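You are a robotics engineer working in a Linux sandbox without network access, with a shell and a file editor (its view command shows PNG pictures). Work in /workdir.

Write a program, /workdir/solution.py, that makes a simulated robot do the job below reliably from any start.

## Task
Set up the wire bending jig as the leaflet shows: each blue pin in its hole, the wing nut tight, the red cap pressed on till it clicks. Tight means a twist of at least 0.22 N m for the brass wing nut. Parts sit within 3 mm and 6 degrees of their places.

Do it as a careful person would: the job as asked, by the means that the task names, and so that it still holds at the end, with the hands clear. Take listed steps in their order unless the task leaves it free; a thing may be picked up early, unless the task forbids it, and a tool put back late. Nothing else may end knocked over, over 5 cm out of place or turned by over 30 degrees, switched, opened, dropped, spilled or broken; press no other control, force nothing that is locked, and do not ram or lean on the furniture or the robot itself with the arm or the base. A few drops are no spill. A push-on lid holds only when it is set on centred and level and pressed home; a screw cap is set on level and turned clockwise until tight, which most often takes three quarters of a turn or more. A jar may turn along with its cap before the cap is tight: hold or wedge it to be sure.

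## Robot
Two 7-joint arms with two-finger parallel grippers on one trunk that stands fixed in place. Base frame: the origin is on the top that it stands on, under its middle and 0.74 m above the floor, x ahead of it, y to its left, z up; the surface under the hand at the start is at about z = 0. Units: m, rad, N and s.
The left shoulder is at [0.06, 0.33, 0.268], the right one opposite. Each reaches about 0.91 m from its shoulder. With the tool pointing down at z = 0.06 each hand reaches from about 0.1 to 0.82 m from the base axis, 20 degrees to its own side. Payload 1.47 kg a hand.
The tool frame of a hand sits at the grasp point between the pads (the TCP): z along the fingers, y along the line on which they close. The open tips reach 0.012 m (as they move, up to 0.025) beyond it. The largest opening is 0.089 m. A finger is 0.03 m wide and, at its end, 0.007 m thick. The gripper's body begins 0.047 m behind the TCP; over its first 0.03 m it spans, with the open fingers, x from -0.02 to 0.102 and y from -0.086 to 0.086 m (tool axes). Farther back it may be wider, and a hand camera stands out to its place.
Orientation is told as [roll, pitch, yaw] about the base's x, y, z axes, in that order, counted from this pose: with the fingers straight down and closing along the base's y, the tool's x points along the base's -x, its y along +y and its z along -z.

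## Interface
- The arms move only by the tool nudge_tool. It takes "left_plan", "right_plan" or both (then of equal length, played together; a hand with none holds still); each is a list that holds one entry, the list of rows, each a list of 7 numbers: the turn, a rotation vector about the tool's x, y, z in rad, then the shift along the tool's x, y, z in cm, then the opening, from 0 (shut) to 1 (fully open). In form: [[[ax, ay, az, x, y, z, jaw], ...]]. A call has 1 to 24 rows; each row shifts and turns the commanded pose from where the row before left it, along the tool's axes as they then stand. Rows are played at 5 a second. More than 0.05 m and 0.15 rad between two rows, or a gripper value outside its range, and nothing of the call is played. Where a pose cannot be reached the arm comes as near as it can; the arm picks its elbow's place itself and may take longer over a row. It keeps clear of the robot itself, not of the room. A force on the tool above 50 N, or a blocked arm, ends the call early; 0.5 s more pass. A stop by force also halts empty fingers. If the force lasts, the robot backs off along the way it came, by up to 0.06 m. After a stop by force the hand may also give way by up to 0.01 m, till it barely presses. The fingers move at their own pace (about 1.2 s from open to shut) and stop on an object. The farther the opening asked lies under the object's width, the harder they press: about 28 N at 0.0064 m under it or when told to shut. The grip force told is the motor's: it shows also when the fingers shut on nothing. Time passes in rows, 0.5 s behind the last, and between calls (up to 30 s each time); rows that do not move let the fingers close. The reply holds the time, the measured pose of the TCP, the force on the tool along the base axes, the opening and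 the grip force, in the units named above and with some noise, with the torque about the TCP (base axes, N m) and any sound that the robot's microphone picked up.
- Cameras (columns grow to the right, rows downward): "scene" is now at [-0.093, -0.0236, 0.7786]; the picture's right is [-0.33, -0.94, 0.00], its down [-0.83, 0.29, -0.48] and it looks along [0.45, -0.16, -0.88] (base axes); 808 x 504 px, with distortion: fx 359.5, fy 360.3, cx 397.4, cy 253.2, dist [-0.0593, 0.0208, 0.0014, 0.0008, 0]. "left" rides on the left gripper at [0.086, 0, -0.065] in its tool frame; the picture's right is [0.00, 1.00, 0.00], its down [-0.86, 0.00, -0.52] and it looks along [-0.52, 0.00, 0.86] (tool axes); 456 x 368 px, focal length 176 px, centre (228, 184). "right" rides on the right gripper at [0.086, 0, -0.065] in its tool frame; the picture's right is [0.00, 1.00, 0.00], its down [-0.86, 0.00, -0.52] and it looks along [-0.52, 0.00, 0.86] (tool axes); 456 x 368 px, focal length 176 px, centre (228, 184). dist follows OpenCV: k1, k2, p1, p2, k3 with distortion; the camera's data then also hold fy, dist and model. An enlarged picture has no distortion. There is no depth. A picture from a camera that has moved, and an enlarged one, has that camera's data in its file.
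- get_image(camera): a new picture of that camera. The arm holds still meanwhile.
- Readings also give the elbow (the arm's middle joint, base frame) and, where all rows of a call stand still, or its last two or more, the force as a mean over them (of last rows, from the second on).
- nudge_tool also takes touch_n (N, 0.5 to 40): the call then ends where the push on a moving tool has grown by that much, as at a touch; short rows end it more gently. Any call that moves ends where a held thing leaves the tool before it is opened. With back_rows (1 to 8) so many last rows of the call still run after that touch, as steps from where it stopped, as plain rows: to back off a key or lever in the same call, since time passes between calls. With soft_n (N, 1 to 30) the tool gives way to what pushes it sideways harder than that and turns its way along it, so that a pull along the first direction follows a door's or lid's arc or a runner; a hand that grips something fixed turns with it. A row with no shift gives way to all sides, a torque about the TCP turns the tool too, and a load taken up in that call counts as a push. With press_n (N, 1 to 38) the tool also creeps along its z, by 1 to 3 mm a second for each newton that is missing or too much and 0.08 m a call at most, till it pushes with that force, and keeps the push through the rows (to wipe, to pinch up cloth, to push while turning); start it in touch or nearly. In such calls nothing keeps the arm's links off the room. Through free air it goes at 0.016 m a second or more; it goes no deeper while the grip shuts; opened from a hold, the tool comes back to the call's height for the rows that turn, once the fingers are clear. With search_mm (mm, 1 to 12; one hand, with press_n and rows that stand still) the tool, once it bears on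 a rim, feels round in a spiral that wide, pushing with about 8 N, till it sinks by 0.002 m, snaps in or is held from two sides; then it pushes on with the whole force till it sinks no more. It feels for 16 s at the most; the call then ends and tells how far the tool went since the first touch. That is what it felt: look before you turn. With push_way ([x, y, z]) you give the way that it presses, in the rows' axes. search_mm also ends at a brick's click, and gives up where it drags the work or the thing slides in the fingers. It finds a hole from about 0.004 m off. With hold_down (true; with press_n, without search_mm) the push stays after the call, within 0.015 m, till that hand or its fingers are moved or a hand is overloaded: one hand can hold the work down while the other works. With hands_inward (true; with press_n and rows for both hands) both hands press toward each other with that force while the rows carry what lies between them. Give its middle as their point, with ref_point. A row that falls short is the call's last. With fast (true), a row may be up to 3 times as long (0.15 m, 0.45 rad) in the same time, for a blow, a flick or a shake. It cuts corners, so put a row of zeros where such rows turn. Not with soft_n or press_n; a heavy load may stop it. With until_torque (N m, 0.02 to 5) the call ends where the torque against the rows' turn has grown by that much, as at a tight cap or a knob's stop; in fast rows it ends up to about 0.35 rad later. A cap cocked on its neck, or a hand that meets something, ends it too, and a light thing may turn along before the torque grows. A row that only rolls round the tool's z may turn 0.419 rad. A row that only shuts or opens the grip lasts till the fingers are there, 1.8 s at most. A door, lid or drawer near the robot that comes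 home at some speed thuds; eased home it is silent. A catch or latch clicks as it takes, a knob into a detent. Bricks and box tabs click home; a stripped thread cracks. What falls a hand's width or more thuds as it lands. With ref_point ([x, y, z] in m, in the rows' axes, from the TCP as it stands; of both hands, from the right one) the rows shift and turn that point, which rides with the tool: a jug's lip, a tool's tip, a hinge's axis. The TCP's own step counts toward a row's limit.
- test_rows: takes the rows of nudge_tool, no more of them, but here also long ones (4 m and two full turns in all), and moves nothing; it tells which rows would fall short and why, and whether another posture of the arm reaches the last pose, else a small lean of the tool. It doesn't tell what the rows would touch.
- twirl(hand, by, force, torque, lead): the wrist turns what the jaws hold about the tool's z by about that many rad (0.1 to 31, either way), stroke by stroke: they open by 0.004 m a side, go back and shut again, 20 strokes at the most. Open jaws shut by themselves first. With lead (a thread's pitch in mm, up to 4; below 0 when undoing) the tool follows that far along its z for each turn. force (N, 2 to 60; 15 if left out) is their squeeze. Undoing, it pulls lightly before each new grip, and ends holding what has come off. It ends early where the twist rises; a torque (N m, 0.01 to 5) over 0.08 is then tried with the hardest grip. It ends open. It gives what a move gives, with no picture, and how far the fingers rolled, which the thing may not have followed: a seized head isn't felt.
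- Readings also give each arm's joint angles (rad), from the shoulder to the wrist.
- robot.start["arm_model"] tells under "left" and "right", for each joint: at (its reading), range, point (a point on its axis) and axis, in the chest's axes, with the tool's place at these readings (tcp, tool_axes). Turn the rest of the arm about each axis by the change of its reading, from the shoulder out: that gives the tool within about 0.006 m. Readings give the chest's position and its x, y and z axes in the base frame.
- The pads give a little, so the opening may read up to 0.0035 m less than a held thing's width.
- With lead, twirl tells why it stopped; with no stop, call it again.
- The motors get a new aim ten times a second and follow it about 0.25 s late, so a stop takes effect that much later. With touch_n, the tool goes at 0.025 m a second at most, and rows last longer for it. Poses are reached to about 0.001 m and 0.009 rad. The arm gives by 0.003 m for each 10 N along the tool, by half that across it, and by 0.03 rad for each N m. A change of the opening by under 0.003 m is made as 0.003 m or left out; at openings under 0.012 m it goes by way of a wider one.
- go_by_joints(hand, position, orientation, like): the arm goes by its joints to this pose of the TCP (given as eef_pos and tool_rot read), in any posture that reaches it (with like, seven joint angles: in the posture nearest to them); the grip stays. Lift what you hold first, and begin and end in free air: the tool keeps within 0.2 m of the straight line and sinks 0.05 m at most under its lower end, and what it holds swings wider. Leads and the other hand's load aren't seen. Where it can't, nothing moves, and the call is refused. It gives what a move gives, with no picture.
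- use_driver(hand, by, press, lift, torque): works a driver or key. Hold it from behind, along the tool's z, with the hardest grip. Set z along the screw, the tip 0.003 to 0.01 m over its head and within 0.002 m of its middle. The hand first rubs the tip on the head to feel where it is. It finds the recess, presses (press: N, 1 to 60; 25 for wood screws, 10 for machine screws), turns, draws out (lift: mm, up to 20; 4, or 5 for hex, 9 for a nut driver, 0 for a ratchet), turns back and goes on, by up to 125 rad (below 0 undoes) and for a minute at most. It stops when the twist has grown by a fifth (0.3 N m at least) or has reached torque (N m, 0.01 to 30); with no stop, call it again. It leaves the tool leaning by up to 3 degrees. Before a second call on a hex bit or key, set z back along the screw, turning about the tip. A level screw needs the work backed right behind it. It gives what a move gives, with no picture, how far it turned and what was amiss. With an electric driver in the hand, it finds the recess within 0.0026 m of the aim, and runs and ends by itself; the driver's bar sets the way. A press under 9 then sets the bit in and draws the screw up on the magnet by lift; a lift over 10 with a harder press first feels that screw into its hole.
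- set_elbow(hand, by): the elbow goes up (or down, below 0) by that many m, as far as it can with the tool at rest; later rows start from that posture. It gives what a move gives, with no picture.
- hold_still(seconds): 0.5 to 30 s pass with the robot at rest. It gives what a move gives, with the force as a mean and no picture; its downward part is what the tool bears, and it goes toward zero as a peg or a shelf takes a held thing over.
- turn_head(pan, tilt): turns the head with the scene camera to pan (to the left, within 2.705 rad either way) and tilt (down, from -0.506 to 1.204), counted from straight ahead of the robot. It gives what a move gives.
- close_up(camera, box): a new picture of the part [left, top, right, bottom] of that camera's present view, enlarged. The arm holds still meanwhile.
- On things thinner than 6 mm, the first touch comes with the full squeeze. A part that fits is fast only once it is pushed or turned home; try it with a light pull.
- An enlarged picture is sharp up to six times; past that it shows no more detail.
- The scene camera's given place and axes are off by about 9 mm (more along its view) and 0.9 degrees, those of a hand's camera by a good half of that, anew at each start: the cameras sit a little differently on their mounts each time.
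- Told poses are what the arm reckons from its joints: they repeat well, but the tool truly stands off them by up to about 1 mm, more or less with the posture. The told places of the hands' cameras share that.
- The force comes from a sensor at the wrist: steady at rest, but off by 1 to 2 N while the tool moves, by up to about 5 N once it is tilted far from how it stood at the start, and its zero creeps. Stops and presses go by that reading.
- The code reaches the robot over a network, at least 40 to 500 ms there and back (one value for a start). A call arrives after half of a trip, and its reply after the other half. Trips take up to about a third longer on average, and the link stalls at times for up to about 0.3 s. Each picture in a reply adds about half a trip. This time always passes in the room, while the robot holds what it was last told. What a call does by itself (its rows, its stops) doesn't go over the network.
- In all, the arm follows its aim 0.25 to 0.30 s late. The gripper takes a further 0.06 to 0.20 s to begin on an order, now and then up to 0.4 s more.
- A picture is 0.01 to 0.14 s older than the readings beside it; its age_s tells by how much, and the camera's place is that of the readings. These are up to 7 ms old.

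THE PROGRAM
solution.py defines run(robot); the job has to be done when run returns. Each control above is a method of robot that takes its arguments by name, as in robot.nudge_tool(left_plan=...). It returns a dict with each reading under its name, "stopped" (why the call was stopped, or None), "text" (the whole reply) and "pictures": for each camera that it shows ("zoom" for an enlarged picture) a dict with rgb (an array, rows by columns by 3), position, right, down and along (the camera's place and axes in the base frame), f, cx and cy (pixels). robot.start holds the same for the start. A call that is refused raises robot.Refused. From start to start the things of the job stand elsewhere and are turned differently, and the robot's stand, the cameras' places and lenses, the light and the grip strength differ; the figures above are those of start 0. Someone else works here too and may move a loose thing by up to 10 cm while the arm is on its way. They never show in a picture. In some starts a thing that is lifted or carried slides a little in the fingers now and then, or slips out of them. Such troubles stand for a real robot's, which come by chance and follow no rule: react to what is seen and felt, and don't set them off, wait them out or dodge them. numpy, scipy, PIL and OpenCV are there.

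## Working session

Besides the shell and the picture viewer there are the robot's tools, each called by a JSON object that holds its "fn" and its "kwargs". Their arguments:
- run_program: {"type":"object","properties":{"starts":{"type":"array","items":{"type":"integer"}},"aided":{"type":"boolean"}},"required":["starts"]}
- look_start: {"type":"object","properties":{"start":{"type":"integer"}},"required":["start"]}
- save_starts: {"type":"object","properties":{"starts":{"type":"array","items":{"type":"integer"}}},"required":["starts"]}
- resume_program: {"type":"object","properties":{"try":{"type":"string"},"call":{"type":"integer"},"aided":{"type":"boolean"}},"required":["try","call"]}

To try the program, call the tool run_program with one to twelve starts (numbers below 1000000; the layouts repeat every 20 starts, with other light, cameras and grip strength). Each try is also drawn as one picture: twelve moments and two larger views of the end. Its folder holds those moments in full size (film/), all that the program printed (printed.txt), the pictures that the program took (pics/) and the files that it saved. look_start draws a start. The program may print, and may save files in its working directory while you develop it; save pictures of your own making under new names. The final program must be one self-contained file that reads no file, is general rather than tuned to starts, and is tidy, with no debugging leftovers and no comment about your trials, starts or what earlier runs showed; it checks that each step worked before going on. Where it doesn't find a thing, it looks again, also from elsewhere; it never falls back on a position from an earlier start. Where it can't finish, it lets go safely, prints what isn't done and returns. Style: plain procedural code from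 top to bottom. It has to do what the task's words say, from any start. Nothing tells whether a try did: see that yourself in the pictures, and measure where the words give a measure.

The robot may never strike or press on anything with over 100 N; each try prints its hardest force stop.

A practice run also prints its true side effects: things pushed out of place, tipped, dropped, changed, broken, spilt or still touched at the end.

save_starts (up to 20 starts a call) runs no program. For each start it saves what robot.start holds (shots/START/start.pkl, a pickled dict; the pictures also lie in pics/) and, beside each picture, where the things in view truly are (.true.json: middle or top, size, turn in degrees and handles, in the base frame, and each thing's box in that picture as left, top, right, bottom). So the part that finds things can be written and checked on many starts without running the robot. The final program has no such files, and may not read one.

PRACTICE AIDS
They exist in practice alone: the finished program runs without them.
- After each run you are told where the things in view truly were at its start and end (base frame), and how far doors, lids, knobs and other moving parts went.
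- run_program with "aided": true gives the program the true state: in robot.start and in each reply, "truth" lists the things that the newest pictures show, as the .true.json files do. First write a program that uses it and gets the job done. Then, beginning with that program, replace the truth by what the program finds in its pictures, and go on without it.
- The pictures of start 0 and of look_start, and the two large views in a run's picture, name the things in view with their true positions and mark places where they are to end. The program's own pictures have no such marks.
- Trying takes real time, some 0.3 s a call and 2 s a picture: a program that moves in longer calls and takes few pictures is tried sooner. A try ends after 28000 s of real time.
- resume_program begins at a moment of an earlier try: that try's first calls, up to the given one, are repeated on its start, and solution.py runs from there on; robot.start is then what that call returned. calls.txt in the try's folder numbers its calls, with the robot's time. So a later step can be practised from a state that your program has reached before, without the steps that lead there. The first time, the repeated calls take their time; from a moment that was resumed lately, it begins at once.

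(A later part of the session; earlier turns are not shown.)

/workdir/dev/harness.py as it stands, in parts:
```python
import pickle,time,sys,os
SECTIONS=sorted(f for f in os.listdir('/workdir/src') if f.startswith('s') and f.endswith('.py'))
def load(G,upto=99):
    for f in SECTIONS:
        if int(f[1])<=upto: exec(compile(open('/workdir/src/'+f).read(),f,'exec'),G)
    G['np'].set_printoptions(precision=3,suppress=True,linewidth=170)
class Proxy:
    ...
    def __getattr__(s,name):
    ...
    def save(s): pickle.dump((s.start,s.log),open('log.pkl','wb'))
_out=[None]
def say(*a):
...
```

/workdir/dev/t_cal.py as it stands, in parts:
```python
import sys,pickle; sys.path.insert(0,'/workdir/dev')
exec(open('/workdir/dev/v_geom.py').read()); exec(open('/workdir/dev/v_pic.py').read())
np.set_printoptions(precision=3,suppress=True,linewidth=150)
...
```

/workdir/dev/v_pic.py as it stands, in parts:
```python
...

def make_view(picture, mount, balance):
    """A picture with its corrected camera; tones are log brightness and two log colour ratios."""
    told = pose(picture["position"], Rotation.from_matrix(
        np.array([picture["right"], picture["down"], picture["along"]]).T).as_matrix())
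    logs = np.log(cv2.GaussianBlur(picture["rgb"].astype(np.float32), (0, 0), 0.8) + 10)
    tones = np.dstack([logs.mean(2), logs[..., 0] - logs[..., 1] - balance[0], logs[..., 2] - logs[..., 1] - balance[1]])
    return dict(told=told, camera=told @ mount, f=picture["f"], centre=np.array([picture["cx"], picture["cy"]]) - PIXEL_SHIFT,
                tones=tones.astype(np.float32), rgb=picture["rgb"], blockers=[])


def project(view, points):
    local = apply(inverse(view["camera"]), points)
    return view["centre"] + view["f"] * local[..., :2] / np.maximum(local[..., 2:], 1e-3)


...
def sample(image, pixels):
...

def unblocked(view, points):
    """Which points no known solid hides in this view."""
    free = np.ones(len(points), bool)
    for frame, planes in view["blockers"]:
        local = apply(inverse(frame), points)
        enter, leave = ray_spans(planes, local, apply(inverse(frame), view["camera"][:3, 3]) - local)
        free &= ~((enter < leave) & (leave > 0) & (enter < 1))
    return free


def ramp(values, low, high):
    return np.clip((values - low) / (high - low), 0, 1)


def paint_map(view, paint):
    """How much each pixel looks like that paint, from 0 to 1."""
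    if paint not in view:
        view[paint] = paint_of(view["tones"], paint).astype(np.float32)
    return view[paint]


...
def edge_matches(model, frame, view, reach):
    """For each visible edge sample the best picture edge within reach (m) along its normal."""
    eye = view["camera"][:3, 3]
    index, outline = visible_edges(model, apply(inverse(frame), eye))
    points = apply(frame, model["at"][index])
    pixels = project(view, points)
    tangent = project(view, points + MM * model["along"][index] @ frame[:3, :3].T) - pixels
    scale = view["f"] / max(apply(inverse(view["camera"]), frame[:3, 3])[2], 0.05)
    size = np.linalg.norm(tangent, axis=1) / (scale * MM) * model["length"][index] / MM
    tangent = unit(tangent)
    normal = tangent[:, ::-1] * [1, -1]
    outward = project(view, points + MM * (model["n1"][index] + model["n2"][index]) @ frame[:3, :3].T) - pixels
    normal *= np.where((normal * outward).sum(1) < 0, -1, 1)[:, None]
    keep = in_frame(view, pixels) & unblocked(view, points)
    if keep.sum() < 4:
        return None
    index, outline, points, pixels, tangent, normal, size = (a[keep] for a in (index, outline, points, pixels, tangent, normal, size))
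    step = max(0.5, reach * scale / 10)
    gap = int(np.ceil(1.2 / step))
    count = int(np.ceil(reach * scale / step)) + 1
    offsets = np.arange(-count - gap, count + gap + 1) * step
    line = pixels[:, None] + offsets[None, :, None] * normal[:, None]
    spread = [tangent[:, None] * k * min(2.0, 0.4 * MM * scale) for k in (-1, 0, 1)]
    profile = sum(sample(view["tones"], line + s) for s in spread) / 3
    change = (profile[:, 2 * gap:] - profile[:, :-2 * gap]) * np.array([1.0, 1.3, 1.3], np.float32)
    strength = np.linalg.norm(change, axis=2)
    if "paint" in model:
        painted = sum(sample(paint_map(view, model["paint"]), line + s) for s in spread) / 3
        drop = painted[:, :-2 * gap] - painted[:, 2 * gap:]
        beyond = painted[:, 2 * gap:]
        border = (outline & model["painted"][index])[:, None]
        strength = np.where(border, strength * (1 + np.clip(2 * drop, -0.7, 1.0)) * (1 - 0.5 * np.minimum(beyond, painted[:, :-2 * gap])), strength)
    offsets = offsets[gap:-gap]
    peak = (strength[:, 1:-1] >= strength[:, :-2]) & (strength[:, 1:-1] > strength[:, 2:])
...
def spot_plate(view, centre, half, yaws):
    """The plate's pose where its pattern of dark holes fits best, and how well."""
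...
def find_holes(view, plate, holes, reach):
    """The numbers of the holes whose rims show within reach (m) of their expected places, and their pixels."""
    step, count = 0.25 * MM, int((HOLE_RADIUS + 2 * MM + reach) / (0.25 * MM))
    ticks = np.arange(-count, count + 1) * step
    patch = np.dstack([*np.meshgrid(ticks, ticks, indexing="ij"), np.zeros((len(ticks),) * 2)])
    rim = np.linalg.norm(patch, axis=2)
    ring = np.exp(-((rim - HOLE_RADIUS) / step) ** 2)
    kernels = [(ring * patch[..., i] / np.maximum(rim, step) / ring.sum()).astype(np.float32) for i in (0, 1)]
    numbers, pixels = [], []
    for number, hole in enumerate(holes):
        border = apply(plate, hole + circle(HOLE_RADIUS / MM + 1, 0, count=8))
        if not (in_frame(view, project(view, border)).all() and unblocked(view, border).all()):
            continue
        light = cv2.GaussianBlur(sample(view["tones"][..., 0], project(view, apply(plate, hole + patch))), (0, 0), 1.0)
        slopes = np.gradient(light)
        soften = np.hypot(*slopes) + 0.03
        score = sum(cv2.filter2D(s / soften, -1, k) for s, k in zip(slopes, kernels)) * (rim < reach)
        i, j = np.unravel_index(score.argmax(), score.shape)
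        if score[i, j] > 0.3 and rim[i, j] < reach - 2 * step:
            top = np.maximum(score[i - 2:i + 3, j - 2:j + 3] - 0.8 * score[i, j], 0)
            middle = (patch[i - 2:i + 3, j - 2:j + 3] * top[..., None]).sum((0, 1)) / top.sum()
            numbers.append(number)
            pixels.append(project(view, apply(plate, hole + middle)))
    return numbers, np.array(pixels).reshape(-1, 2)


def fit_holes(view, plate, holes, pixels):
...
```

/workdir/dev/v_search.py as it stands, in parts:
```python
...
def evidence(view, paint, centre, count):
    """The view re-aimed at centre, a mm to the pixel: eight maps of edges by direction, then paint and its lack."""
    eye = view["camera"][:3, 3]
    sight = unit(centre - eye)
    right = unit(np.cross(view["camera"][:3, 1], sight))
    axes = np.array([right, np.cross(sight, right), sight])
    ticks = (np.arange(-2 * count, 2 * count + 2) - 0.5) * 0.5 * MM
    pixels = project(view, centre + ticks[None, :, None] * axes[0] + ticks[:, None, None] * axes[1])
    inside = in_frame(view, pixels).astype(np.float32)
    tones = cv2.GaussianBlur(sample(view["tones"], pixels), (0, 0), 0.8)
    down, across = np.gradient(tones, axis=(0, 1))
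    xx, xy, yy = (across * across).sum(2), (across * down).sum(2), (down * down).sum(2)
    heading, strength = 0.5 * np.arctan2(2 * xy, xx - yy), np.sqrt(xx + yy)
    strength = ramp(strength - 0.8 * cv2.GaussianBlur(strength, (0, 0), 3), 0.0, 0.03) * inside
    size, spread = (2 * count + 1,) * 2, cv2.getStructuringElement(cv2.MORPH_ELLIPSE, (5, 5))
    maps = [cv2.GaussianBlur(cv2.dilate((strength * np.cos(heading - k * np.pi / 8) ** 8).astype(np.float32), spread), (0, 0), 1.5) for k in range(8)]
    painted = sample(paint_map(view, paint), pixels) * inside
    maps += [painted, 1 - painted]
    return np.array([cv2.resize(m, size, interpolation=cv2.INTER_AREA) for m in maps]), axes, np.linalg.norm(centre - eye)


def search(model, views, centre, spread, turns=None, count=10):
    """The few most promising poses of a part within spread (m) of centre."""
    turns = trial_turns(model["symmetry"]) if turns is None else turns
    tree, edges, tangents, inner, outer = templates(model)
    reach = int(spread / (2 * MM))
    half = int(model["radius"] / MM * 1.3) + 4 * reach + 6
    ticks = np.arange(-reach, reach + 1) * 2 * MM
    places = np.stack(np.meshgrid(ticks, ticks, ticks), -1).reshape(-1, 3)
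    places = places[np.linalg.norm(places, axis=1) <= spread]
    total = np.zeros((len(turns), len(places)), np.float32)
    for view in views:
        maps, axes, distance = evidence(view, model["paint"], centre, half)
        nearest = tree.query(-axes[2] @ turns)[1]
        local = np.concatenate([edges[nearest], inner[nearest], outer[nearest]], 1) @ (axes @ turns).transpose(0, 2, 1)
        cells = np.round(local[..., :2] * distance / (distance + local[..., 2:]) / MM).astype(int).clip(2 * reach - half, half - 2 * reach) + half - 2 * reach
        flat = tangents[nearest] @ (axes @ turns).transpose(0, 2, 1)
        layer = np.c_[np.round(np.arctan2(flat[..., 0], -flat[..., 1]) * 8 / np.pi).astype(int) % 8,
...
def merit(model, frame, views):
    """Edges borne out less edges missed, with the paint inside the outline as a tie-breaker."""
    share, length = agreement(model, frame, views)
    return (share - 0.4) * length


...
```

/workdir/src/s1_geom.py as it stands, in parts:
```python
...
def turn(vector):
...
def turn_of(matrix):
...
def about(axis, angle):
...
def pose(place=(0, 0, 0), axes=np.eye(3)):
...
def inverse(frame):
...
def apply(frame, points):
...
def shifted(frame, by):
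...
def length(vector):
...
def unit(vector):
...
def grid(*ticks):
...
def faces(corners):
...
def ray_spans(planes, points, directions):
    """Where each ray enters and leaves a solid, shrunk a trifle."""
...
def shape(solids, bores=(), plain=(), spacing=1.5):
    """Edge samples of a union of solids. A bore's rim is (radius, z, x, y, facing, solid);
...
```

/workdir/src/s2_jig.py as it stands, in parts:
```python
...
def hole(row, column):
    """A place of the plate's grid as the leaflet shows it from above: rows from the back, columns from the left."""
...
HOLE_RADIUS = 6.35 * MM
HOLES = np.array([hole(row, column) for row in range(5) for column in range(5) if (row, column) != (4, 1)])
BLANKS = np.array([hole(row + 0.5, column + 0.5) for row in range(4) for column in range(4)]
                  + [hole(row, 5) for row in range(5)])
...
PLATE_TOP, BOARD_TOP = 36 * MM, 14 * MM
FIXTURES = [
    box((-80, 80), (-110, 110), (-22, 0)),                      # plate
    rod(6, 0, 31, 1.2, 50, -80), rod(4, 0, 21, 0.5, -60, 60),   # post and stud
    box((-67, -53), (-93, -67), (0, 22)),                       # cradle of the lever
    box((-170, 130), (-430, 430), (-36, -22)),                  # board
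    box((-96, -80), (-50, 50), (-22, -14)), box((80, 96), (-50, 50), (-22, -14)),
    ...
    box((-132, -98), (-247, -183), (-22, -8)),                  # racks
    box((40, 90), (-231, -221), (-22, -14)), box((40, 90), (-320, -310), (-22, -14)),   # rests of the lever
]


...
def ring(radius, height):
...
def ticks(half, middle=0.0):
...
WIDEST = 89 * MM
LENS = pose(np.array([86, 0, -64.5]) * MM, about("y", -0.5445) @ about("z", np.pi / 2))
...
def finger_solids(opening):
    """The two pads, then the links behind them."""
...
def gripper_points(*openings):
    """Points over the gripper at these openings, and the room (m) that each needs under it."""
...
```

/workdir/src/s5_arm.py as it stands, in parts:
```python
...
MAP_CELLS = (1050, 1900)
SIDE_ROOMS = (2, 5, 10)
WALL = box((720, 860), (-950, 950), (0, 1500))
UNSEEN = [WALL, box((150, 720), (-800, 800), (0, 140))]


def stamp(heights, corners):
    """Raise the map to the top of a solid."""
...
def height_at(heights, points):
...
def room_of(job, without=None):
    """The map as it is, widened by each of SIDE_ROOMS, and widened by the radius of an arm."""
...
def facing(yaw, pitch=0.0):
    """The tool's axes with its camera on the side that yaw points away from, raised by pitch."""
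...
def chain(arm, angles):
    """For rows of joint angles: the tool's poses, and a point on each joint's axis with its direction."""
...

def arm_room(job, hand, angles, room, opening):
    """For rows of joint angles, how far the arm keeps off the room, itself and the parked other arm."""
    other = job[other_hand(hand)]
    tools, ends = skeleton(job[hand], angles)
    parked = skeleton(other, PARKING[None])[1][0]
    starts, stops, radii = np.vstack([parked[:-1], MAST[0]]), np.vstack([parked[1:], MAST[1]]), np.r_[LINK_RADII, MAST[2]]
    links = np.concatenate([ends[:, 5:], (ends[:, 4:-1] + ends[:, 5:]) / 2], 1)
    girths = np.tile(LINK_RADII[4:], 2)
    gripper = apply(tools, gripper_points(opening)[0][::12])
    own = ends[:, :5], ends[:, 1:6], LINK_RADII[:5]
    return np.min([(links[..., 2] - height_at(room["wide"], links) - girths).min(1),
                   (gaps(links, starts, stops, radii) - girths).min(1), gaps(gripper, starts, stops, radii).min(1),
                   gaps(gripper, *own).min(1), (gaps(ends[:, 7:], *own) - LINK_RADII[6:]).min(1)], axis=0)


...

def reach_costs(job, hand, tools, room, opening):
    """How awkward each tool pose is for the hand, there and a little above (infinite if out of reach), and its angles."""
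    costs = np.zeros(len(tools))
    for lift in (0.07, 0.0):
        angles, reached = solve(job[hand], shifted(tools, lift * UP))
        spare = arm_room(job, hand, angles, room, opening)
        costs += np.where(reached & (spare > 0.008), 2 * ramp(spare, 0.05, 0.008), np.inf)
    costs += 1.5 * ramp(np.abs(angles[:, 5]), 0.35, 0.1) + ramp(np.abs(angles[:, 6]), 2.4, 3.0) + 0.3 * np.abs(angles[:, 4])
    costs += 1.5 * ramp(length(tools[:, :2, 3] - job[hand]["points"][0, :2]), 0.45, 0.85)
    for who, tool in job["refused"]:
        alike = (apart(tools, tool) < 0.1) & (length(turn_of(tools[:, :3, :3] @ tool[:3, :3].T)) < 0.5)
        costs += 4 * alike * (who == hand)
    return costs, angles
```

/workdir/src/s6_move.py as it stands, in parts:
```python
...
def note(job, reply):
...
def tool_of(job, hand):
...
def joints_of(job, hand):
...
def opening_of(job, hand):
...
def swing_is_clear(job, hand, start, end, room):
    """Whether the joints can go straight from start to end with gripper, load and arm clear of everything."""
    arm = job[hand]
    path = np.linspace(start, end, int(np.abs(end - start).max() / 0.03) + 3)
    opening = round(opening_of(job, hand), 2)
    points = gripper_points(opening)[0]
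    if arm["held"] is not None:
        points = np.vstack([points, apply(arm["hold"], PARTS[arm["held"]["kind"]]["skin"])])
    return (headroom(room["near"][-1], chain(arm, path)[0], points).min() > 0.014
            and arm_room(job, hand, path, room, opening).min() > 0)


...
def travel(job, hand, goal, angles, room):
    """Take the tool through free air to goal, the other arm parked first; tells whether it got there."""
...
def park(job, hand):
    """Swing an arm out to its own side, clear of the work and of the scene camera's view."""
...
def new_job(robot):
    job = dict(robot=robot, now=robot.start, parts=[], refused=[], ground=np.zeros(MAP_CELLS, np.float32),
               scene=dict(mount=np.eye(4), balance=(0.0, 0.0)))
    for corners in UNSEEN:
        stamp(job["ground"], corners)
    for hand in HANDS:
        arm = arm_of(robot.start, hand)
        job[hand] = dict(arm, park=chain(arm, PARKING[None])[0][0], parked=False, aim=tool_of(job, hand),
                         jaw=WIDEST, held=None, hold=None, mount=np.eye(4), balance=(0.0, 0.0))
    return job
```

```bash
cd /workdir; python - <<'EOF'
import json,glob
for i in (0,1,5,14):
    for t in json.load(open(f'shots/{i}/pics/000_scene.true.json'))['things']:
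        if 'leaflet' in t['name']: print(t)
s=open('src/s5_arm.py').read()
s=s.replace('''WALL = box((720, 860), (-950, 950), (0, 1500))
UNSEEN = [WALL, box((150, 720), (-800, 800), (0, 140))]
''','''UNSEEN = [box((680, 860), (-950, 950), (0, 1500)), box((150, 680), (-800, 800), (0, 140))]
''')
s=s.replace("gripper_points(opening)[0][::12]","gripper_points(0.02, WIDEST)[0][::16]").replace("def arm_room(job, hand, angles, room, opening)","def arm_room(job, hand, angles, room)")
s=s.replace("def reach_costs(job, hand, tools, room, opening)","def reach_costs(job, hand, tools, room)").replace("arm_room(job, hand, angles, room, opening)","arm_room(job, hand, angles, room)")
open('src/s5_arm.py','w').write(s)
s=open('src/s6_move.py').read()
s=s.replace("arm_room(job, hand, path, room, opening)","arm_room(job, hand, path, room)")
s=s.replace('''    opening = round(opening_of(job, hand), 2)
    points = gripper_points(opening)[0]
''','''    points = gripper_points(round(opening_of(job, hand), 2))[0]
''')
open('src/s6_move.py','w').write(s)
s=open('src/s2_jig.py').read()
s=s.replace('''# rests of the lever
]''','''# rests of the lever
    box((360, 560), (-1100, 1100), (-36, 1500)),                # wall behind the bench
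]''')
open('src/s2_jig.py','w').write(s)

# pictures and search sections
s=open('dev/v_pic.py').read()
a=s.index('def make_view'); b=s.index('def project')
s=s[:a]+'''def make_view(picture, camera):
    """A picture with its corrected camera; tones are log brightness and two log colour ratios."""
    told = pose(picture["position"], Rotation.from_matrix(
        np.array([picture["right"], picture["down"], picture["along"]]).T).as_matrix())
    logs = np.log(cv2.GaussianBlur(picture["rgb"].astype(np.float32), (0, 0), 0.8) + 10)
    tones = np.dstack([logs.mean(2), logs[..., [0, 2]] - logs[..., 1:2] - camera["balance"]])
    return dict(told=told, camera=told @ camera["mount"], f=picture["f"], centre=np.array([picture["cx"], picture["cy"]]) - 0.5,
                tones=tones.astype(np.float32), rgb=picture["rgb"], blockers=[], heights=None)


'''+s[b:]
a=s.index('def unblocked'); b=s.index('def paint_map')
s=s[:a]+'''def unblocked(view, points):
    """Which points neither the fingers nor anything on the map hides in this view."""
    free, toward = np.ones(len(points), bool), view["camera"][:3, 3] - points
    for planes in view["blockers"]:
        enter, leave = ray_spans(planes, points, toward)
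        free &= ~((enter < leave) & (leave > 0) & (enter < 1))
    if view["heights"] is not None:
        sights = points[:, None] + unit(toward)[:, None] * np.geomspace(3 * MM, 0.08, 20)[:, None]
        free &= (sights[..., 2] > height_at(view["heights"], sights) - MM).all(1)
    return free


'''+s[b:]
s=s.replace("np.linalg.norm(tangent, axis=1)","length(tangent)").replace("np.linalg.norm(change, axis=2)","length(change)").replace("np.linalg.norm(patch, axis=2)","length(patch)")
s=s.replace("ticks = np.arange(-count, count + 1) * step\n    patch = np.dstack([*np.meshgrid(ticks, ticks, indexing=\"ij\"), np.zeros((len(ticks),) * 2)])","patch = (grid(*[np.arange(-count, count + 1)] * 2, [0]) * step).reshape(2 * count + 1, -1, 3)")
s=s.replace("    ring = np.exp(-((rim - HOLE_RADIUS) / step) ** 2)\n    kernels = [(ring * patch[..., i] / np.maximum(rim, step) / ring.sum())","    band = np.exp(-((rim - HOLE_RADIUS) / step) ** 2)\n    kernels = [(band * patch[..., i] / np.maximum(rim, step) / band.sum())")
s=s.replace("for number, hole in enumerate(holes)","for number, place in enumerate(holes)").replace("hole + circle","place + circle").replace("hole + patch","place + patch").replace("hole + middle","place + middle")
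open('src/s3_pic.py','w').write(s)
s=open('dev/v_search.py').read()
s=s.replace("share, length = agreement","share, total = agreement").replace("(share - 0.4) * length","(share - 0.4) * total")
s=s.replace("    ticks = (np.arange(-2 * count","    steps = (np.arange(-2 * count").replace("ticks[None, :, None] * axes[0] + ticks[:, None, None]","steps[None, :, None] * axes[0] + steps[:, None, None]")
s=s.replace("""    ticks = np.arange(-reach, reach + 1) * 2 * MM
    places = np.stack(np.meshgrid(ticks, ticks, ticks), -1).reshape(-1, 3)
    places = places[np.linalg.norm(places, axis=1) <= spread]""","""    places = grid(*[np.arange(-reach, reach + 1)] * 3) * 2 * MM
    places = places[length(places) <= spread]""")
open('src/s4_search.py','w').write(s)
EOF
cat > src/s7_look.py <<'EOF'


# ---------------------------------------------------------------- taking pictures

def enlarge(job, name, whole, target, half):
    """An enlarged picture of half (m) to each side of target; whole tells how that camera sees at present."""
    size = np.array(whole["size"])
    reach = np.clip(half * whole["f"] / length(target - whole["camera"][:3, 3]) / size[0], 1 / 12, 1 / 2) * size
    middle = np.clip(project(whole, target), reach, size - reach)
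    reply = job["robot"].close_up(camera=name, box=[int(round(v)) for v in (*(middle - reach), *(middle + reach))])
    return make_view(reply["pictures"]["zoom"], job[name])


def hand_camera(job, hand, tool):
    return dict(camera=tool @ LENS @ job[hand]["mount"], f=176.0, centre=np.array([228, 184]), size=(456, 368))


def hand_view(job, hand, target, half, heights=None):
    tool = tool_of(job, hand)
    view = enlarge(job, hand, hand_camera(job, hand, tool), target, half)
    blockers = [faces(apply(tool, solid)) for solid in finger_solids(opening_of(job, hand))[:4]]
    return dict(view, blockers=blockers, heights=heights)


def scene_view(job, target, half):
    whole = job["scene"]["whole"]
    return enlarge(job, "scene", dict(whole, camera=whole["told"] @ job["scene"]["mount"]), target, half)


def looking_at(target, axes, distance):
    """The tool poses with these axes from which the hand's camera looks straight at target."""
    return pose(target - axes @ (LENS[:3, 3] + distance * LENS[:3, 2]), axes)


# ---------------------------------------------------------------- the plate, the cameras' mounts and the surroundings

def read_plate(view, plate):
    """Starting from a rough pose: the plate's pose by this picture alone, the holes that show and their pixels."""
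    for reach in (7 * MM, 2.5 * MM):
        numbers, pixels = find_holes(view, plate, HOLES, reach)
        if len(numbers) < 10:
            return None
        plate = fit_holes(view, plate, HOLES[numbers], pixels)
    return plate, HOLES[numbers], pixels


def set_balance(camera, view, plate):
    """The plate is grey: its colour in the picture gives the camera's colour cast."""
    camera["balance"] = camera["balance"] + np.median(sample(view["tones"], project(view, apply(plate, BLANKS))[None])[0, :, 1:], 0)


def find_plate(job):
    """The plate's rough pose from the scene camera, looked for with the head turned several ways."""
    for pan in (0.0, 0.3, -0.3):
        note(job, job["robot"].turn_head(pan=pan, tilt=1.07))
        picture = job["robot"].get_image(camera="scene")["pictures"]["scene"]
        job["scene"]["whole"] = dict(make_view(picture, job["scene"]), size=picture["rgb"].shape[1::-1])
        middle = about("z", pan) @ np.array([0.37, 0.0, PLATE_TOP])
        view = scene_view(job, middle, 0.4)
        score, plate = spot_plate(view, middle, (0.25, 0.36), np.radians(np.arange(-20, 21, 2)))
        if score > 0.35:
            return plate
    raise RuntimeError("the plate is nowhere to be seen")


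def draw_ground(job, extras):
    job["ground"] = np.zeros(MAP_CELLS, np.float32)
    for corners in [apply(job["plate"], solid) for solid in FIXTURES] + extras:
        stamp(job["ground"], corners)


def calibrate_hand(job, hand):
    """Look at the plate from several sides and solve for the camera's mount and the plate's pose together."""
    arm, room, sights = job[hand], room_of(job), []
    middle = apply(job["plate"], hole(2, 2))
    outward = np.arctan2(*(arm["points"][0] - middle)[1::-1])
    for yaw, pitch in ((-2.0, 0), (0, 0), (2.0, 0), (1.2, 0.6), (-1.2, 0.6), (0, -0.25), (-1, 0), (1, 0)):
        tool = looking_at(middle, facing(outward + yaw, pitch), 0.22)
        costs, angles = reach_costs(job, hand, tool[None], room)
        if len(sights) < 5 and np.isfinite(costs[0]) and travel(job, hand, tool, angles[0], room):
            view = hand_view(job, hand, middle, 0.15)
            score, plate = spot_plate(view, job["plate"][:3, 3], (0.15, 0.17), turn_of(job["plate"][:3, :3])[2] + np.radians([-2, 0, 2]))
            reading = read_plate(view, plate) if score > 0.25 else None
            if reading is not None:
                sights.append((view, *reading))
    if len(sights) < 3:
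        raise RuntimeError(f"the {hand} camera cannot make out the plate")

    def poses(x):
        return pose(x[3:6], turn(x[:3])), job["plate"] @ pose(x[6:9], about("z", x[9]))

    def misses(x):
        mount, plate = poses(x)
        return np.concatenate([(project(dict(view, camera=view["told"] @ mount), apply(plate, holes)) - pixels).ravel()
                               for view, _, holes, pixels in sights])

    arm["mount"], arm["plate"] = poses(least_squares(misses, np.zeros(10), loss="soft_l1", x_scale=0.01).x)
    set_balance(arm, *sights[0][:2])


def calibrate_scene(job):
    """Correct the scene camera's mount by the plate, whose pose the hands have measured."""
    view = scene_view(job, job["plate"][:3, 3], 0.2)
    plate = spot_plate(view, job["plate"][:3, 3], (0.16, 0.18), turn_of(job["plate"][:3, :3])[2] + np.radians([-2, 0, 2]))[1]
    reading = read_plate(view, plate)
    if reading is None:
        raise RuntimeError("the scene camera cannot make out the plate")

    def misses(x):
        seen = project(dict(view, camera=view["told"] @ pose(x[3:], turn(x[:3]))), apply(job["plate"], reading[1]))
        return np.r_[(seen - reading[2]).ravel() / 0.15, x[:3] / 0.02, x[3:] / 0.01]

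    x = least_squares(misses, np.zeros(6), loss="soft_l1", x_scale=0.01).x
    job["scene"]["mount"] = pose(x[3:], turn(x[:3]))
    set_balance(job["scene"], view, reading[0])


def get_bearings(job):
    for hand in HANDS:
        park(job, hand)
    job["plate"] = find_plate(job)
    unknown = [box((-200, 150), (-480, 480), (-36, 30)), box((-200, 200), (430, 800), (-36, 100)),
               np.vstack([box((130, 360), (-350, 350), (-36, -35)), box((330, 360), (-350, 350), (-36, 245))])]
    for hand in HANDS:
        draw_ground(job, [apply(job["plate"], solid) for solid in unknown])
        calibrate_hand(job, hand)
        job["plate"] = job[hand]["plate"]
    park(job, HANDS[-1])
    job["plate"] = shifted(job["plate"], (job["left"]["plate"] - job["plate"])[:3, 3] / 2)
    job["plate"][2, 3] = PLATE_TOP
    calibrate_scene(job)
EOF
sed -i 's/balance=(0.0, 0.0)/balance=np.zeros(2)/g' src/s6_move.py
cat > solution.py <<'EOF'
import sys; sys.path.insert(0,'/workdir/dev')
from harness import *
load(globals())
def run(robot):
    robot=Proxy(robot); job=new_job(robot)
    try:
        get_bearings(job)
        for h in HANDS+('scene',): say(h,np.degrees(turn_of(job[h]['mount'][:3,:3])),job[h]['mount'][:3,3]/MM,job[h]['balance'],job[h].get('plate',job['plate'])[:3,3]/MM,np.degrees(turn_of(job[h].get('plate',job['plate'])[:3,:3])[2]))
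        P=job['plate']
        views=[scene_view(job,apply(P,[x,y,-0.03]),0.25) for x in (-0.13,0.1) for y in (0.4,0,-0.38)]
        views.append(scene_view(job,apply(P,[0.25,0,0.1]),0.4))
        views.append(scene_view(job,apply(P,[0.2,0,0.02]),0.15))
        pickle.dump(({k:v for k,v in job.items() if k not in('robot','ground')},views,robot.start['truth'],[r['truth'] for n,k,r in robot.log if isinstance(r,dict) and 'truth' in r]),open('survey.pkl','wb'))
    finally:
        robot.save()
EOF
```

```text
{'name': 'bending jig leaflet', 'centre': [0.631, -0.103, 0.133], 'size': [0.42, 0.193, 0.265], 'yaw': -90.0, 'tilt': 0, 'foot_top_z': [0.0, 0.265], 'box': [263, 47, 424, 207]}
{'name': 'bending jig leaflet', 'centre': [0.594, 0.039, 0.133], 'size': [0.42, 0.193, 0.265], 'yaw': -92.0, 'tilt': 0, 'foot_top_z': [0.0, 0.265], 'box': [231, 71, 426, 212]}
{'name': 'bending jig leaflet', 'centre': [0.647, -0.158, 0.133], 'size': [0.42, 0.193, 0.265], 'yaw': -89.0, 'tilt': 0, 'foot_top_z': [0.0, 0.265], 'box': [317, 82, 478, 208]}
{'name': 'bending jig leaflet', 'centre': [0.584, 0.08, 0.133], 'size': [0.42, 0.193, 0.265], 'yaw': -89.0, 'tilt': 0, 'foot_top_z': [0.0, 0.265], 'box': [328, 59, 505, 193]}
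```

{"fn": "run_program", "kwargs": {"starts": [21], "aided": true}}

```text
start 21: the program ran to its end; ended at 76 s after 45 calls; force stops 0; side effects: none; picture: runs/013_start21/film.png
truly, at the start (base frame, m): blue forming pin middle [0.44, 0.195, 0.034], turned 92.0 degrees; blue forming pin middle [0.438, 0.233, 0.034], turned 100.0 degrees; blue forming pin middle [0.317, 0.358, 0.034], turned -84.0 degrees; blue forming pin middle [0.463, 0.148, 0.034], turned 75.0 degrees; blue forming pin middle [0.455, -0.136, 0.034], turned -142.0 degrees; large black former middle [0.21, 0.057, 0.022], turned -88.0 degrees; large black former middle [0.211, 0.133, 0.022], turned -127.0 degrees; small brass former middle [0.168, -0.062, 0.022], turned -4.0 degrees; yellow stop block middle [0.27, 0.307, 0.029], turned 175.0 degrees; green clamp bar middle [0.176, -0.285, 0.024], turned -122.0 degrees; white pivot collar middle [0.284, -0.445, 0.019], turned -97.0 degrees; bending lever middle [0.4, -0.345, 0.028], turned 0.0 degrees; brass wing nut middle [0.151, -0.361, 0.01], turned -177.0 degrees; red pivot cap middle [0.29, -0.387, 0.022], turned -38.0 degrees; bending jig leaflet middle [0.594, 0.039, 0.133], turned -92.0 degrees; drilled jig plate middle [0.335, -0.07, 0.041], turned -90.0 degrees
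truly, at the end (base frame, m): blue forming pin middle [0.44, 0.195, 0.034], turned 92.0 degrees; blue forming pin middle [0.438, 0.233, 0.034], turned 100.0 degrees; blue forming pin middle [0.317, 0.358, 0.034], turned -84.0 degrees; blue forming pin middle [0.463, 0.148, 0.034], turned 75.0 degrees; blue forming pin middle [0.455, -0.136, 0.034], turned -142.0 degrees; large black former middle [0.21, 0.057, 0.022], turned -88.0 degrees; large black former middle [0.211, 0.133, 0.022], turned -127.0 degrees; small brass former middle [0.168, -0.062, 0.022], turned -4.0 degrees; yellow stop block middle [0.27, 0.307, 0.029], turned 175.0 degrees; green clamp bar middle [0.176, -0.285, 0.024], turned -122.0 degrees; white pivot collar middle [0.284, -0.445, 0.019], turned -97.0 degrees; bending lever middle [0.4, -0.345, 0.028], turned 0.0 degrees; brass wing nut middle [0.151, -0.361, 0.01], turned -177.0 degrees; red pivot cap middle [0.29, -0.387, 0.022], turned -38.0 degrees
```

```bash
cd /workdir/runs/013_start21; cat out.txt | cut -c1-200; python ../../dev/mont.py ../../pics/a.png 6 0.4 $(ls pics/*.png | tail -n +4)
```

```text
left [-0.01  -0.032  0.057] [-5.996  1.692 -5.982] [-0.063 -0.002] [335.882 -68.879  35.118] -0.022340296107703217
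right [-0.325 -0.39   0.545] [ 2.454 -5.35  -3.823] [-0.108  0.066] [333.752 -70.971  36.497] -1.0786667641034071
scene [0.534 0.254 1.469] [ -1.947  -9.467 -20.319] [-0.032  0.001] [334.817 -69.925  36.   ] -1.0786667641034071
```

View /workdir/pics/a.png

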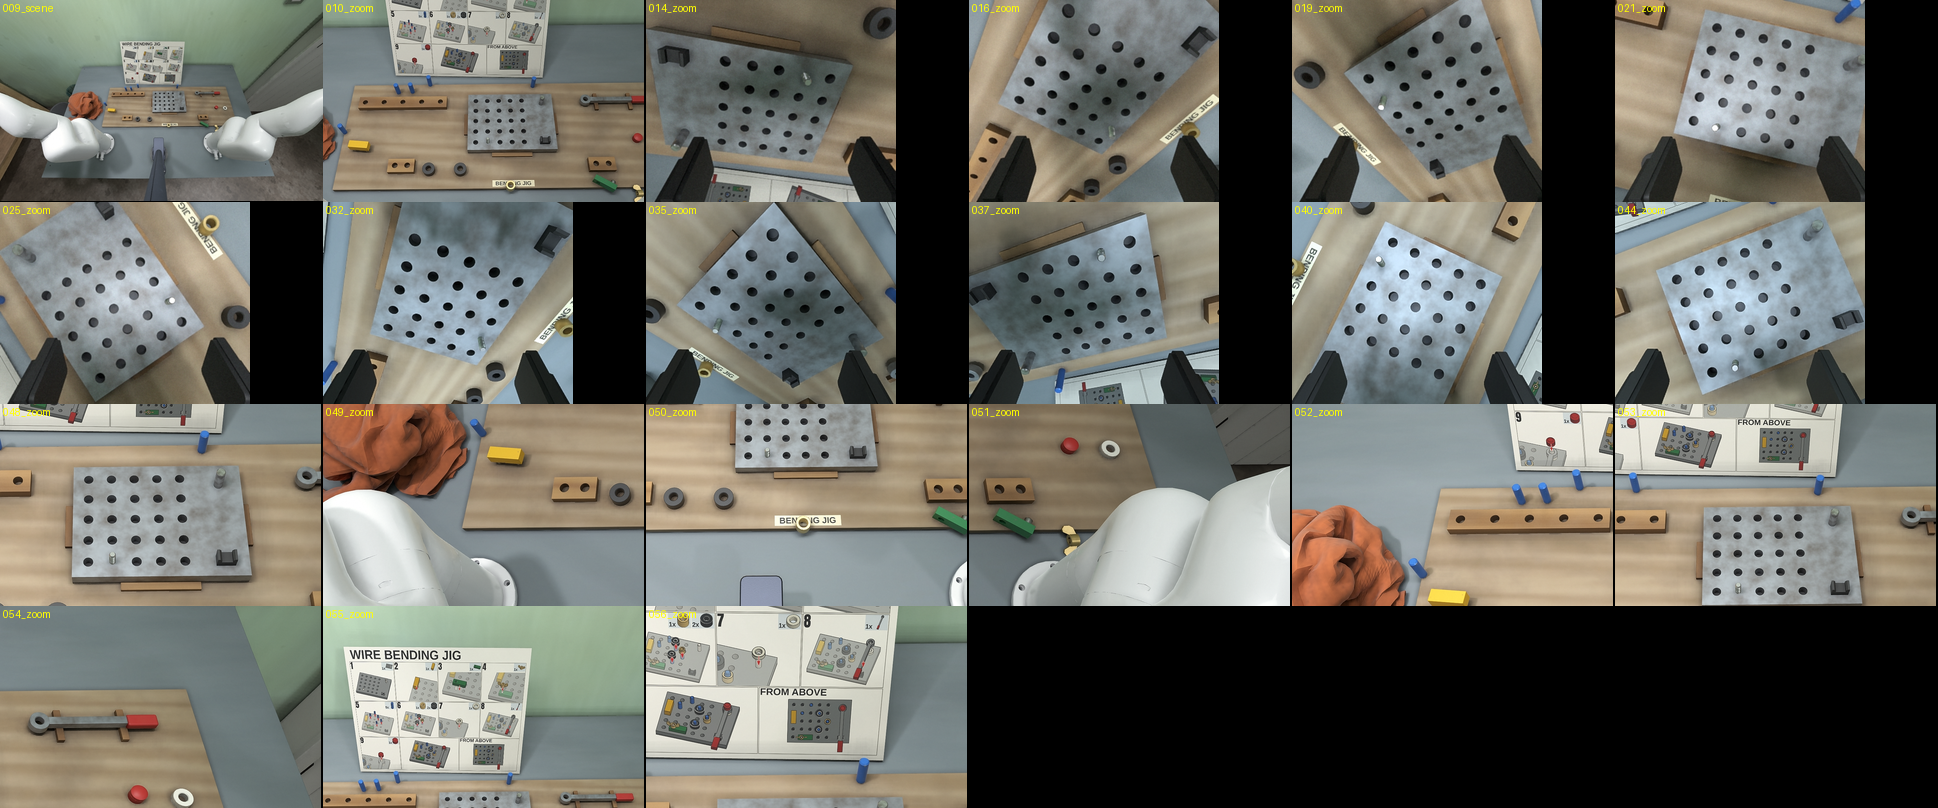

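```bash
cd /workdir; cat > dev/t2.py <<'EOF'
import sys; sys.path.insert(0,'/workdir/dev')
from harness import *
load(globals())
for run in sys.argv[1:]:
  st,log=pickle.load(open(run+'/log.pkl','rb')); job=pickle.load(open(run+'/survey.pkl','rb'))[0]
  for h in HANDS:
    last=None
    for n,k,r in log:
        if isinstance(r,dict) and 'left_eef_pos' in r: last=r
        if n=='close_up' and k['camera']==h:
            v=make_view(r['pictures']['zoom'],job[h]); rd=read_plate(v,job[h]['plate'])
            T=tool_of(dict(now=last),h)
            D=inverse(job[h]['plate'])@rd[0]
            E=inverse(T@LENS)@v['told']
            print(h,len(rd[1]),D[:3,3]/MM,np.degrees(turn_of(D[:3,:3])),'tcp',T[:3,3],'told',E[:3,3]/MM,np.degrees(turn_of(E[:3,:3])),np.array(last[h+'_joint angles']).round(1))
EOF
python dev/t2.py runs/013_start21
```

```text
left 24 [-0.038 -0.003  0.052] [-0.002  0.004 -0.004] tcp [ 0.287 -0.04   0.16 ] told [ 0.991 -0.153  0.642] [0.038 0.019 0.015] [ 1.2 -0.  -0.2  2.3 -0.   0.9 -1.9]
left 24 [ 0.006  0.02  -0.   ] [ 0.021 -0.051  0.   ] tcp [ 0.33  -0.059  0.159] told [-0.877 -0.116  0.549] [ 0.092 -0.104 -0.029] [ 1.   0.1 -0.   2.1 -0.   0.9  0. ]
left 24 [0.029 0.015 0.023] [ 0.015 -0.001 -0.011] tcp [ 0.328 -0.012  0.16 ] told [ 0.038 -1.49  -0.289] [ 0.15  -0.03   0.105] [ 0.9 -0.  -0.   2.3  0.   0.9  1.9]
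left 24 [-0.019 -0.004 -0.055] [ 0.019 -0.03   0.001] tcp [ 0.268 -0.047  0.154] told [-0.992 -1.623  0.556] [ 0.097 -0.028 -0.063] [ 1.1 -0.   0.2  2.4 -0.8  0.9  2.1]
left 24 [-0.016 -0.02  -0.003] [ 0.003 -0.026  0.003] tcp [0.341 0.003 0.154] told [-0.116  0.818  0.483] [-0.034  0.018  0.105] [ 0.7 -0.  -0.1  2.4  0.8  1.  -2.1]
right 24 [0.028 0.109 0.109] [-0.     0.267 -0.005] tcp [ 0.347 -0.065  0.159] told [ 1.337 -0.876 -0.798] [ 0.032 -0.056  0.059] [ 0.7 -0.2  0.   2.4  0.   0.9  1.9]
right 24 [-0.165  0.136 -0.191] [-0.124  0.01  -0.016] tcp [ 0.356 -0.018  0.159] told [0.268 1.174 0.747] [ 0.093 -0.061  0.069] [ 0.8 -0.  -0.   2.3  0.   0.9 -0. ]
right 24 [-0.037 -0.237 -0.163] [ 0.183  0.016 -0.007] tcp [ 0.31  -0.03   0.159] told [-1.22  -0.545 -0.213] [-0.03  -0.037  0.085] [ 0.9 -0.2 -0.1  2.4 -0.   0.9 -1.9]
right 24 [0.335 0.141 0.287] [-0.07   0.457  0.093] tcp [ 0.357 -0.081  0.153] told [-1.848  0.449 -1.136] [0.012 0.152 0.01 ] [ 0.5 -0.1 -0.1  2.5  0.7  1.  -2.1]
right 24 [-0.078 -0.283 -0.257] [0.332 0.01  0.013] tcp [ 0.293 -0.022  0.153] told [ 1.152 -0.037 -0.5  ] [ 0.024 -0.037  0.042] [ 1.1 -0.1  0.1  2.5 -0.8  1.   2.1]
```

```bash
cd /workdir; cat > dev/t3.py <<'EOF'
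import sys; sys.path.insert(0,'/workdir/dev')
from harness import *
load(globals())
for run in sys.argv[1:]:
  st,log=pickle.load(open(run+'/log.pkl','rb')); job=pickle.load(open(run+'/survey.pkl','rb'))[0]
  for h in HANDS:
    S=[]
    for n,k,r in log:
        if n=='close_up' and k['camera']==h:
            v=make_view(r['pictures']['zoom'],job[h]); S.append((v,*read_plate(v,job[h]['plate']))); rr=r
    def poses(x): return pose(x[3:6], turn(x[:3])), pose(job['plate'][:3,3]+x[6:9], about("z", x[9]))
    def misses(x):
        mount, plate = poses(x)
        return np.concatenate([(project(dict(view, camera=view["told"] @ mount), apply(plate, holes)) - pixels).ravel() for view, _, holes, pixels in S])
    for kw in (dict(),dict(loss='soft_l1'),dict(loss='soft_l1',x_scale=0.01)):
        r=least_squares(misses,np.zeros(10),**kw); x=r.x
        print(h,np.degrees(x[:3]),x[3:6]/MM,x[6:9]/MM,np.degrees(x[9]).round(2),r.fun.std().round(3),r.nfev,r.status)
print(rr.keys(),rr['text'],rr['pictures']['zoom'].keys(),rr['pictures']['zoom']['age_s'])
print([r['text'] for n,k,r in log if n=='go_by_joints'][-3])
EOF
python dev/t3.py runs/013_start21
```

```text
left [-0.011 -0.032  0.074] [-5.998  1.684 -5.975] [ 1.055  1.043 -0.881] -0.04 0.03 5 2
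left [-0.011 -0.032  0.074] [-5.998  1.684 -5.975] [ 1.055  1.043 -0.881] -0.04 0.03 16 2
left [-0.011 -0.032  0.074] [-5.998  1.684 -5.975] [ 1.055  1.043 -0.881] -0.04 0.03 11 2
right [-0.329 -0.403  0.56 ] [ 2.499 -5.353 -3.846] [-1.08  -1.04   0.526] -1.1 0.259 5 2
right [-0.332 -0.413  0.574] [ 2.543 -5.363 -3.842] [-1.09  -1.039  0.525] -1.11 0.259 16 2
right [-0.332 -0.413  0.574] [ 2.543 -5.363 -3.842] [-1.09  -1.039  0.525] -1.11 0.259 13 2
dict_keys(['stopped', 'text', '1.90 times; it has an f, cx and cy of its own', 'truth', 'pictures']) 1.90 times; it has an f, cx and cy of its own dict_keys(['position', 'right', 'down', 'along', 'f', 'cx', 'cy', 'age_s', 'rgb']) 0.021
t: 66.8
left_eef_pos: [-0.0077, 0.8547, 0.2234]
left_tool_rot: [0.087, -0.044, -1.435]
left_contact_force: [0.1, 0.1, 0.8]
left_wrist_torque: [-0.02, 0.03, -0.01]
left_opening: 0.0888
left_gripper_force: 0.2
left_joint angles: [0.99, -0.262, -2.672, 1.752, -0.033, 1.199, 0.026]
left_elbow: [0.013, 0.444, 0.539]
right_eef_pos: [0.2928, -0.0219, 0.1528]
right_tool_rot: [0.0, 0.606, 2.754]
right_contact_force: [-0.2, 0.3, 0.7]
right_wrist_torque: [-0.01, 0.03, -0.02]
right_opening: 0.0888
right_gripper_force: 0.0
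right_joint angles: [1.11, -0.141, 0.101, 2.498, -0.75, 0.955, 2.098]
right_elbow: [0.0599, -0.3177, 0.5649]
chest position: [0.0002, 0.0001, 0.2681]
chest axes: [[1.0, 0.0, 0.0], [0.0, 1.0, 0.0], [0.0, 0.0, 1.0]]
head pan, tilt: [-0.002, 1.072]
```

```bash
cd /workdir; cat > dev/t3.py <<'EOF'
import sys; sys.path.insert(0,'/workdir/dev')
from harness import *
load(globals())
for run in sys.argv[1:]:
  st,log=pickle.load(open(run+'/log.pkl','rb')); job=pickle.load(open(run+'/survey.pkl','rb'))[0]
  for h in HANDS:
    S=[];Q=[]
    for n,k,r in log:
        if isinstance(r,dict) and 'left_eef_pos' in r: last=r
        if n=='close_up' and k['camera']==h:
            v=make_view(r['pictures']['zoom'],job[h]); S.append((v,*read_plate(v,job[h]['plate']))); Q.append(last[h+'_joint angles']); print(r['pictures']['zoom']['age_s'],end=' ')
    Q=np.array(Q); print()
    base=chain(job[h],Q)[0]
    for mode in ('plain','tilt','joints','f'):
      def misses(x):
        mount=pose(x[3:6], turn(x[:3])); plate=pose(job['plate'][:3,3]+x[6:9], turn([x[10]*(mode=='tilt'),x[11]*(mode=='tilt'),x[9]]))
        D=chain(job[h],Q+x[12:19]*(mode=='joints'))[0]@np.linalg.inv(base)
        return np.concatenate([(project(dict(view, f=view['f']*(1+x[19]*(mode=='f')), camera=d@view["told"] @ mount), apply(plate, holes)) - pixels).ravel() for d,(view, _, holes, pixels) in zip(D,S)]+[x[10:]*30])
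      r=least_squares(misses,np.zeros(20)); x=r.x
      print(h,mode,np.degrees(x[:3]),x[3:6]/MM,x[6:9]/MM,np.degrees(x[9:12]).round(2),(x[12:]*1000).round(1),r.fun.std().round(3))
EOF
python dev/t3.py runs/013_start21
```

```text
0.033 0.02 0.034 0.016 0.037 
left plain [-0.011 -0.032  0.074] [-5.998  1.684 -5.975] [ 1.055  1.043 -0.881] [-0.04  0.    0.  ] [0. 0. 0. 0. 0. 0. 0. 0.] 0.03
left tilt [-0.012 -0.033  0.074] [-5.992  1.683 -5.977] [ 1.054  1.042 -0.885] [-0.04  0.01 -0.02] [0. 0. 0. 0. 0. 0. 0. 0.] 0.029
left joints [-0.015 -0.033  0.101] [-6.007  1.838 -6.259] [ 0.15   0.743 -0.489] [-0.18  0.   -0.  ] [-0.  -0.7  1.9  0.6 -0.1  0.3  0.   0. ] 0.023
left f [-0.01  -0.032  0.074] [-5.997  1.691 -5.88 ] [ 1.055  1.043 -0.876] [-0.04  0.    0.  ] [ 0.   0.   0.   0.   0.   0.   0.  -0.5] 0.03
0.016 0.024 0.024 0.013 0.021 
right plain [-0.329 -0.403  0.56 ] [ 2.499 -5.353 -3.846] [-1.08  -1.04   0.526] [-1.1  0.   0. ] [0. 0. 0. 0. 0. 0. 0. 0.] 0.253
right tilt [-0.33  -0.412  0.556] [ 2.532 -5.357 -3.85 ] [-1.07  -1.041  0.522] [-1.09  0.02  0.1 ] [0. 0. 0. 0. 0. 0. 0. 0.] 0.251
right joints [-0.319 -0.208 -0.054] [ 1.638 -5.23  -4.036] [-0.101 -1.753  1.581] [-0.17  0.   -0.  ] [-0.  -4.6 -1.   2.5 -2.1 -0.3 -5.2  0. ] 0.084
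right f [-0.331 -0.404  0.56 ] [ 2.501 -5.361 -3.939] [-1.08  -1.04   0.523] [-1.1  0.   0. ] [0.  0.  0.  0.  0.  0.  0.  0.4] 0.253
```

```bash
cd /workdir; cp solution.py dev/sol_survey.py; cat > solution.py <<'EOF'
import sys; sys.path.insert(0,'/workdir/dev')
from harness import *
load(globals())
def run(robot):
    robot=Proxy(robot); job=new_job(robot)
    try:
        get_bearings(job)
        pickle.dump(({k:v for k,v in job.items() if k not in('robot','ground')},),open('survey.pkl','wb'))
        hand='right'; arm=job[hand]; room=room_of(job); middle=apply(job['plate'],hole(2,2))
        def rep(tag):
            v=hand_view(job,hand,middle,0.15); rd=read_plate(v,arm['plate']); D=inverse(arm['plate'])@rd[0]
            say(tag,len(rd[1]),D[:3,3]/MM,np.degrees(turn_of(D[:3,:3])),(v['told']-arm['aim']@LENS)[:3,3]/MM,joints_of(job,hand).round(2))
        out=np.arctan2(*(arm["points"][0] - middle)[1::-1])
        for yaw,d in ((-2,(0,0)),(-1,(0,0)),(0,(0,0)),(1,(0,0)),(2,(0,0)),(1,(0,0)),(0,(0,0)),(-1,(0,0)),(-2,(0,0)),(0,(.06,0)),(0,(-.06,0)),(0,(0,.06)),(0,(0,-.06))):
            T=pose(middle+[d[0],d[1],0.12],facing(out+yaw)); c,a=reach_costs(job,hand,T[None],room)
            travel(job,hand,T,a[0],room); rep(f'{yaw} {d}')
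            if yaw==-2: note(job,robot.hold_still(seconds=1)); rep('   again')
    finally:
        robot.save()
EOF
```

```text
(no output)
```

{"fn": "run_program", "kwargs": {"starts": [21]}}

```text
start 21: the program ran to its end; ended at 115 s after 68 calls; force stops 0; side effects: none; picture: runs/014_start21/film.png
truly, at the start (base frame, m): blue forming pin middle [0.44, 0.195, 0.034], turned 92.0 degrees; blue forming pin middle [0.438, 0.233, 0.034], turned 100.0 degrees; blue forming pin middle [0.317, 0.358, 0.034], turned -84.0 degrees; blue forming pin middle [0.463, 0.148, 0.034], turned 75.0 degrees; blue forming pin middle [0.455, -0.136, 0.034], turned -142.0 degrees; large black former middle [0.21, 0.057, 0.022], turned -88.0 degrees; large black former middle [0.211, 0.133, 0.022], turned -127.0 degrees; small brass former middle [0.168, -0.062, 0.022], turned -4.0 degrees; yellow stop block middle [0.27, 0.307, 0.029], turned 175.0 degrees; green clamp bar middle [0.176, -0.285, 0.024], turned -122.0 degrees; white pivot collar middle [0.284, -0.445, 0.019], turned -97.0 degrees; bending lever middle [0.4, -0.345, 0.028], turned 0.0 degrees; brass wing nut middle [0.151, -0.361, 0.01], turned -177.0 degrees; red pivot cap middle [0.29, -0.387, 0.022], turned -38.0 degrees; bending jig leaflet middle [0.594, 0.039, 0.133], turned -92.0 degrees; drilled jig plate middle [0.335, -0.07, 0.041], turned -90.0 degrees
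truly, at the end (base frame, m): blue forming pin middle [0.44, 0.195, 0.034], turned 92.0 degrees; blue forming pin middle [0.438, 0.233, 0.034], turned 100.0 degrees; blue forming pin middle [0.317, 0.358, 0.034], turned -84.0 degrees; blue forming pin middle [0.463, 0.148, 0.034], turned 75.0 degrees; blue forming pin middle [0.455, -0.136, 0.034], turned -142.0 degrees; large black former middle [0.21, 0.057, 0.022], turned -88.0 degrees; large black former middle [0.211, 0.133, 0.022], turned -127.0 degrees; small brass former middle [0.168, -0.062, 0.022], turned -4.0 degrees; yellow stop block middle [0.27, 0.307, 0.029], turned 175.0 degrees; green clamp bar middle [0.176, -0.285, 0.024], turned -122.0 degrees; white pivot collar middle [0.284, -0.445, 0.019], turned -97.0 degrees; bending lever middle [0.4, -0.345, 0.028], turned 0.0 degrees; brass wing nut middle [0.151, -0.361, 0.01], turned -177.0 degrees; red pivot cap middle [0.29, -0.387, 0.022], turned -38.0 degrees; drilled jig plate middle [0.335, -0.07, 0.041], turned -90.0 degrees; bending jig work board middle [0.315, -0.07, 0.014], turned -90.0 degrees
```

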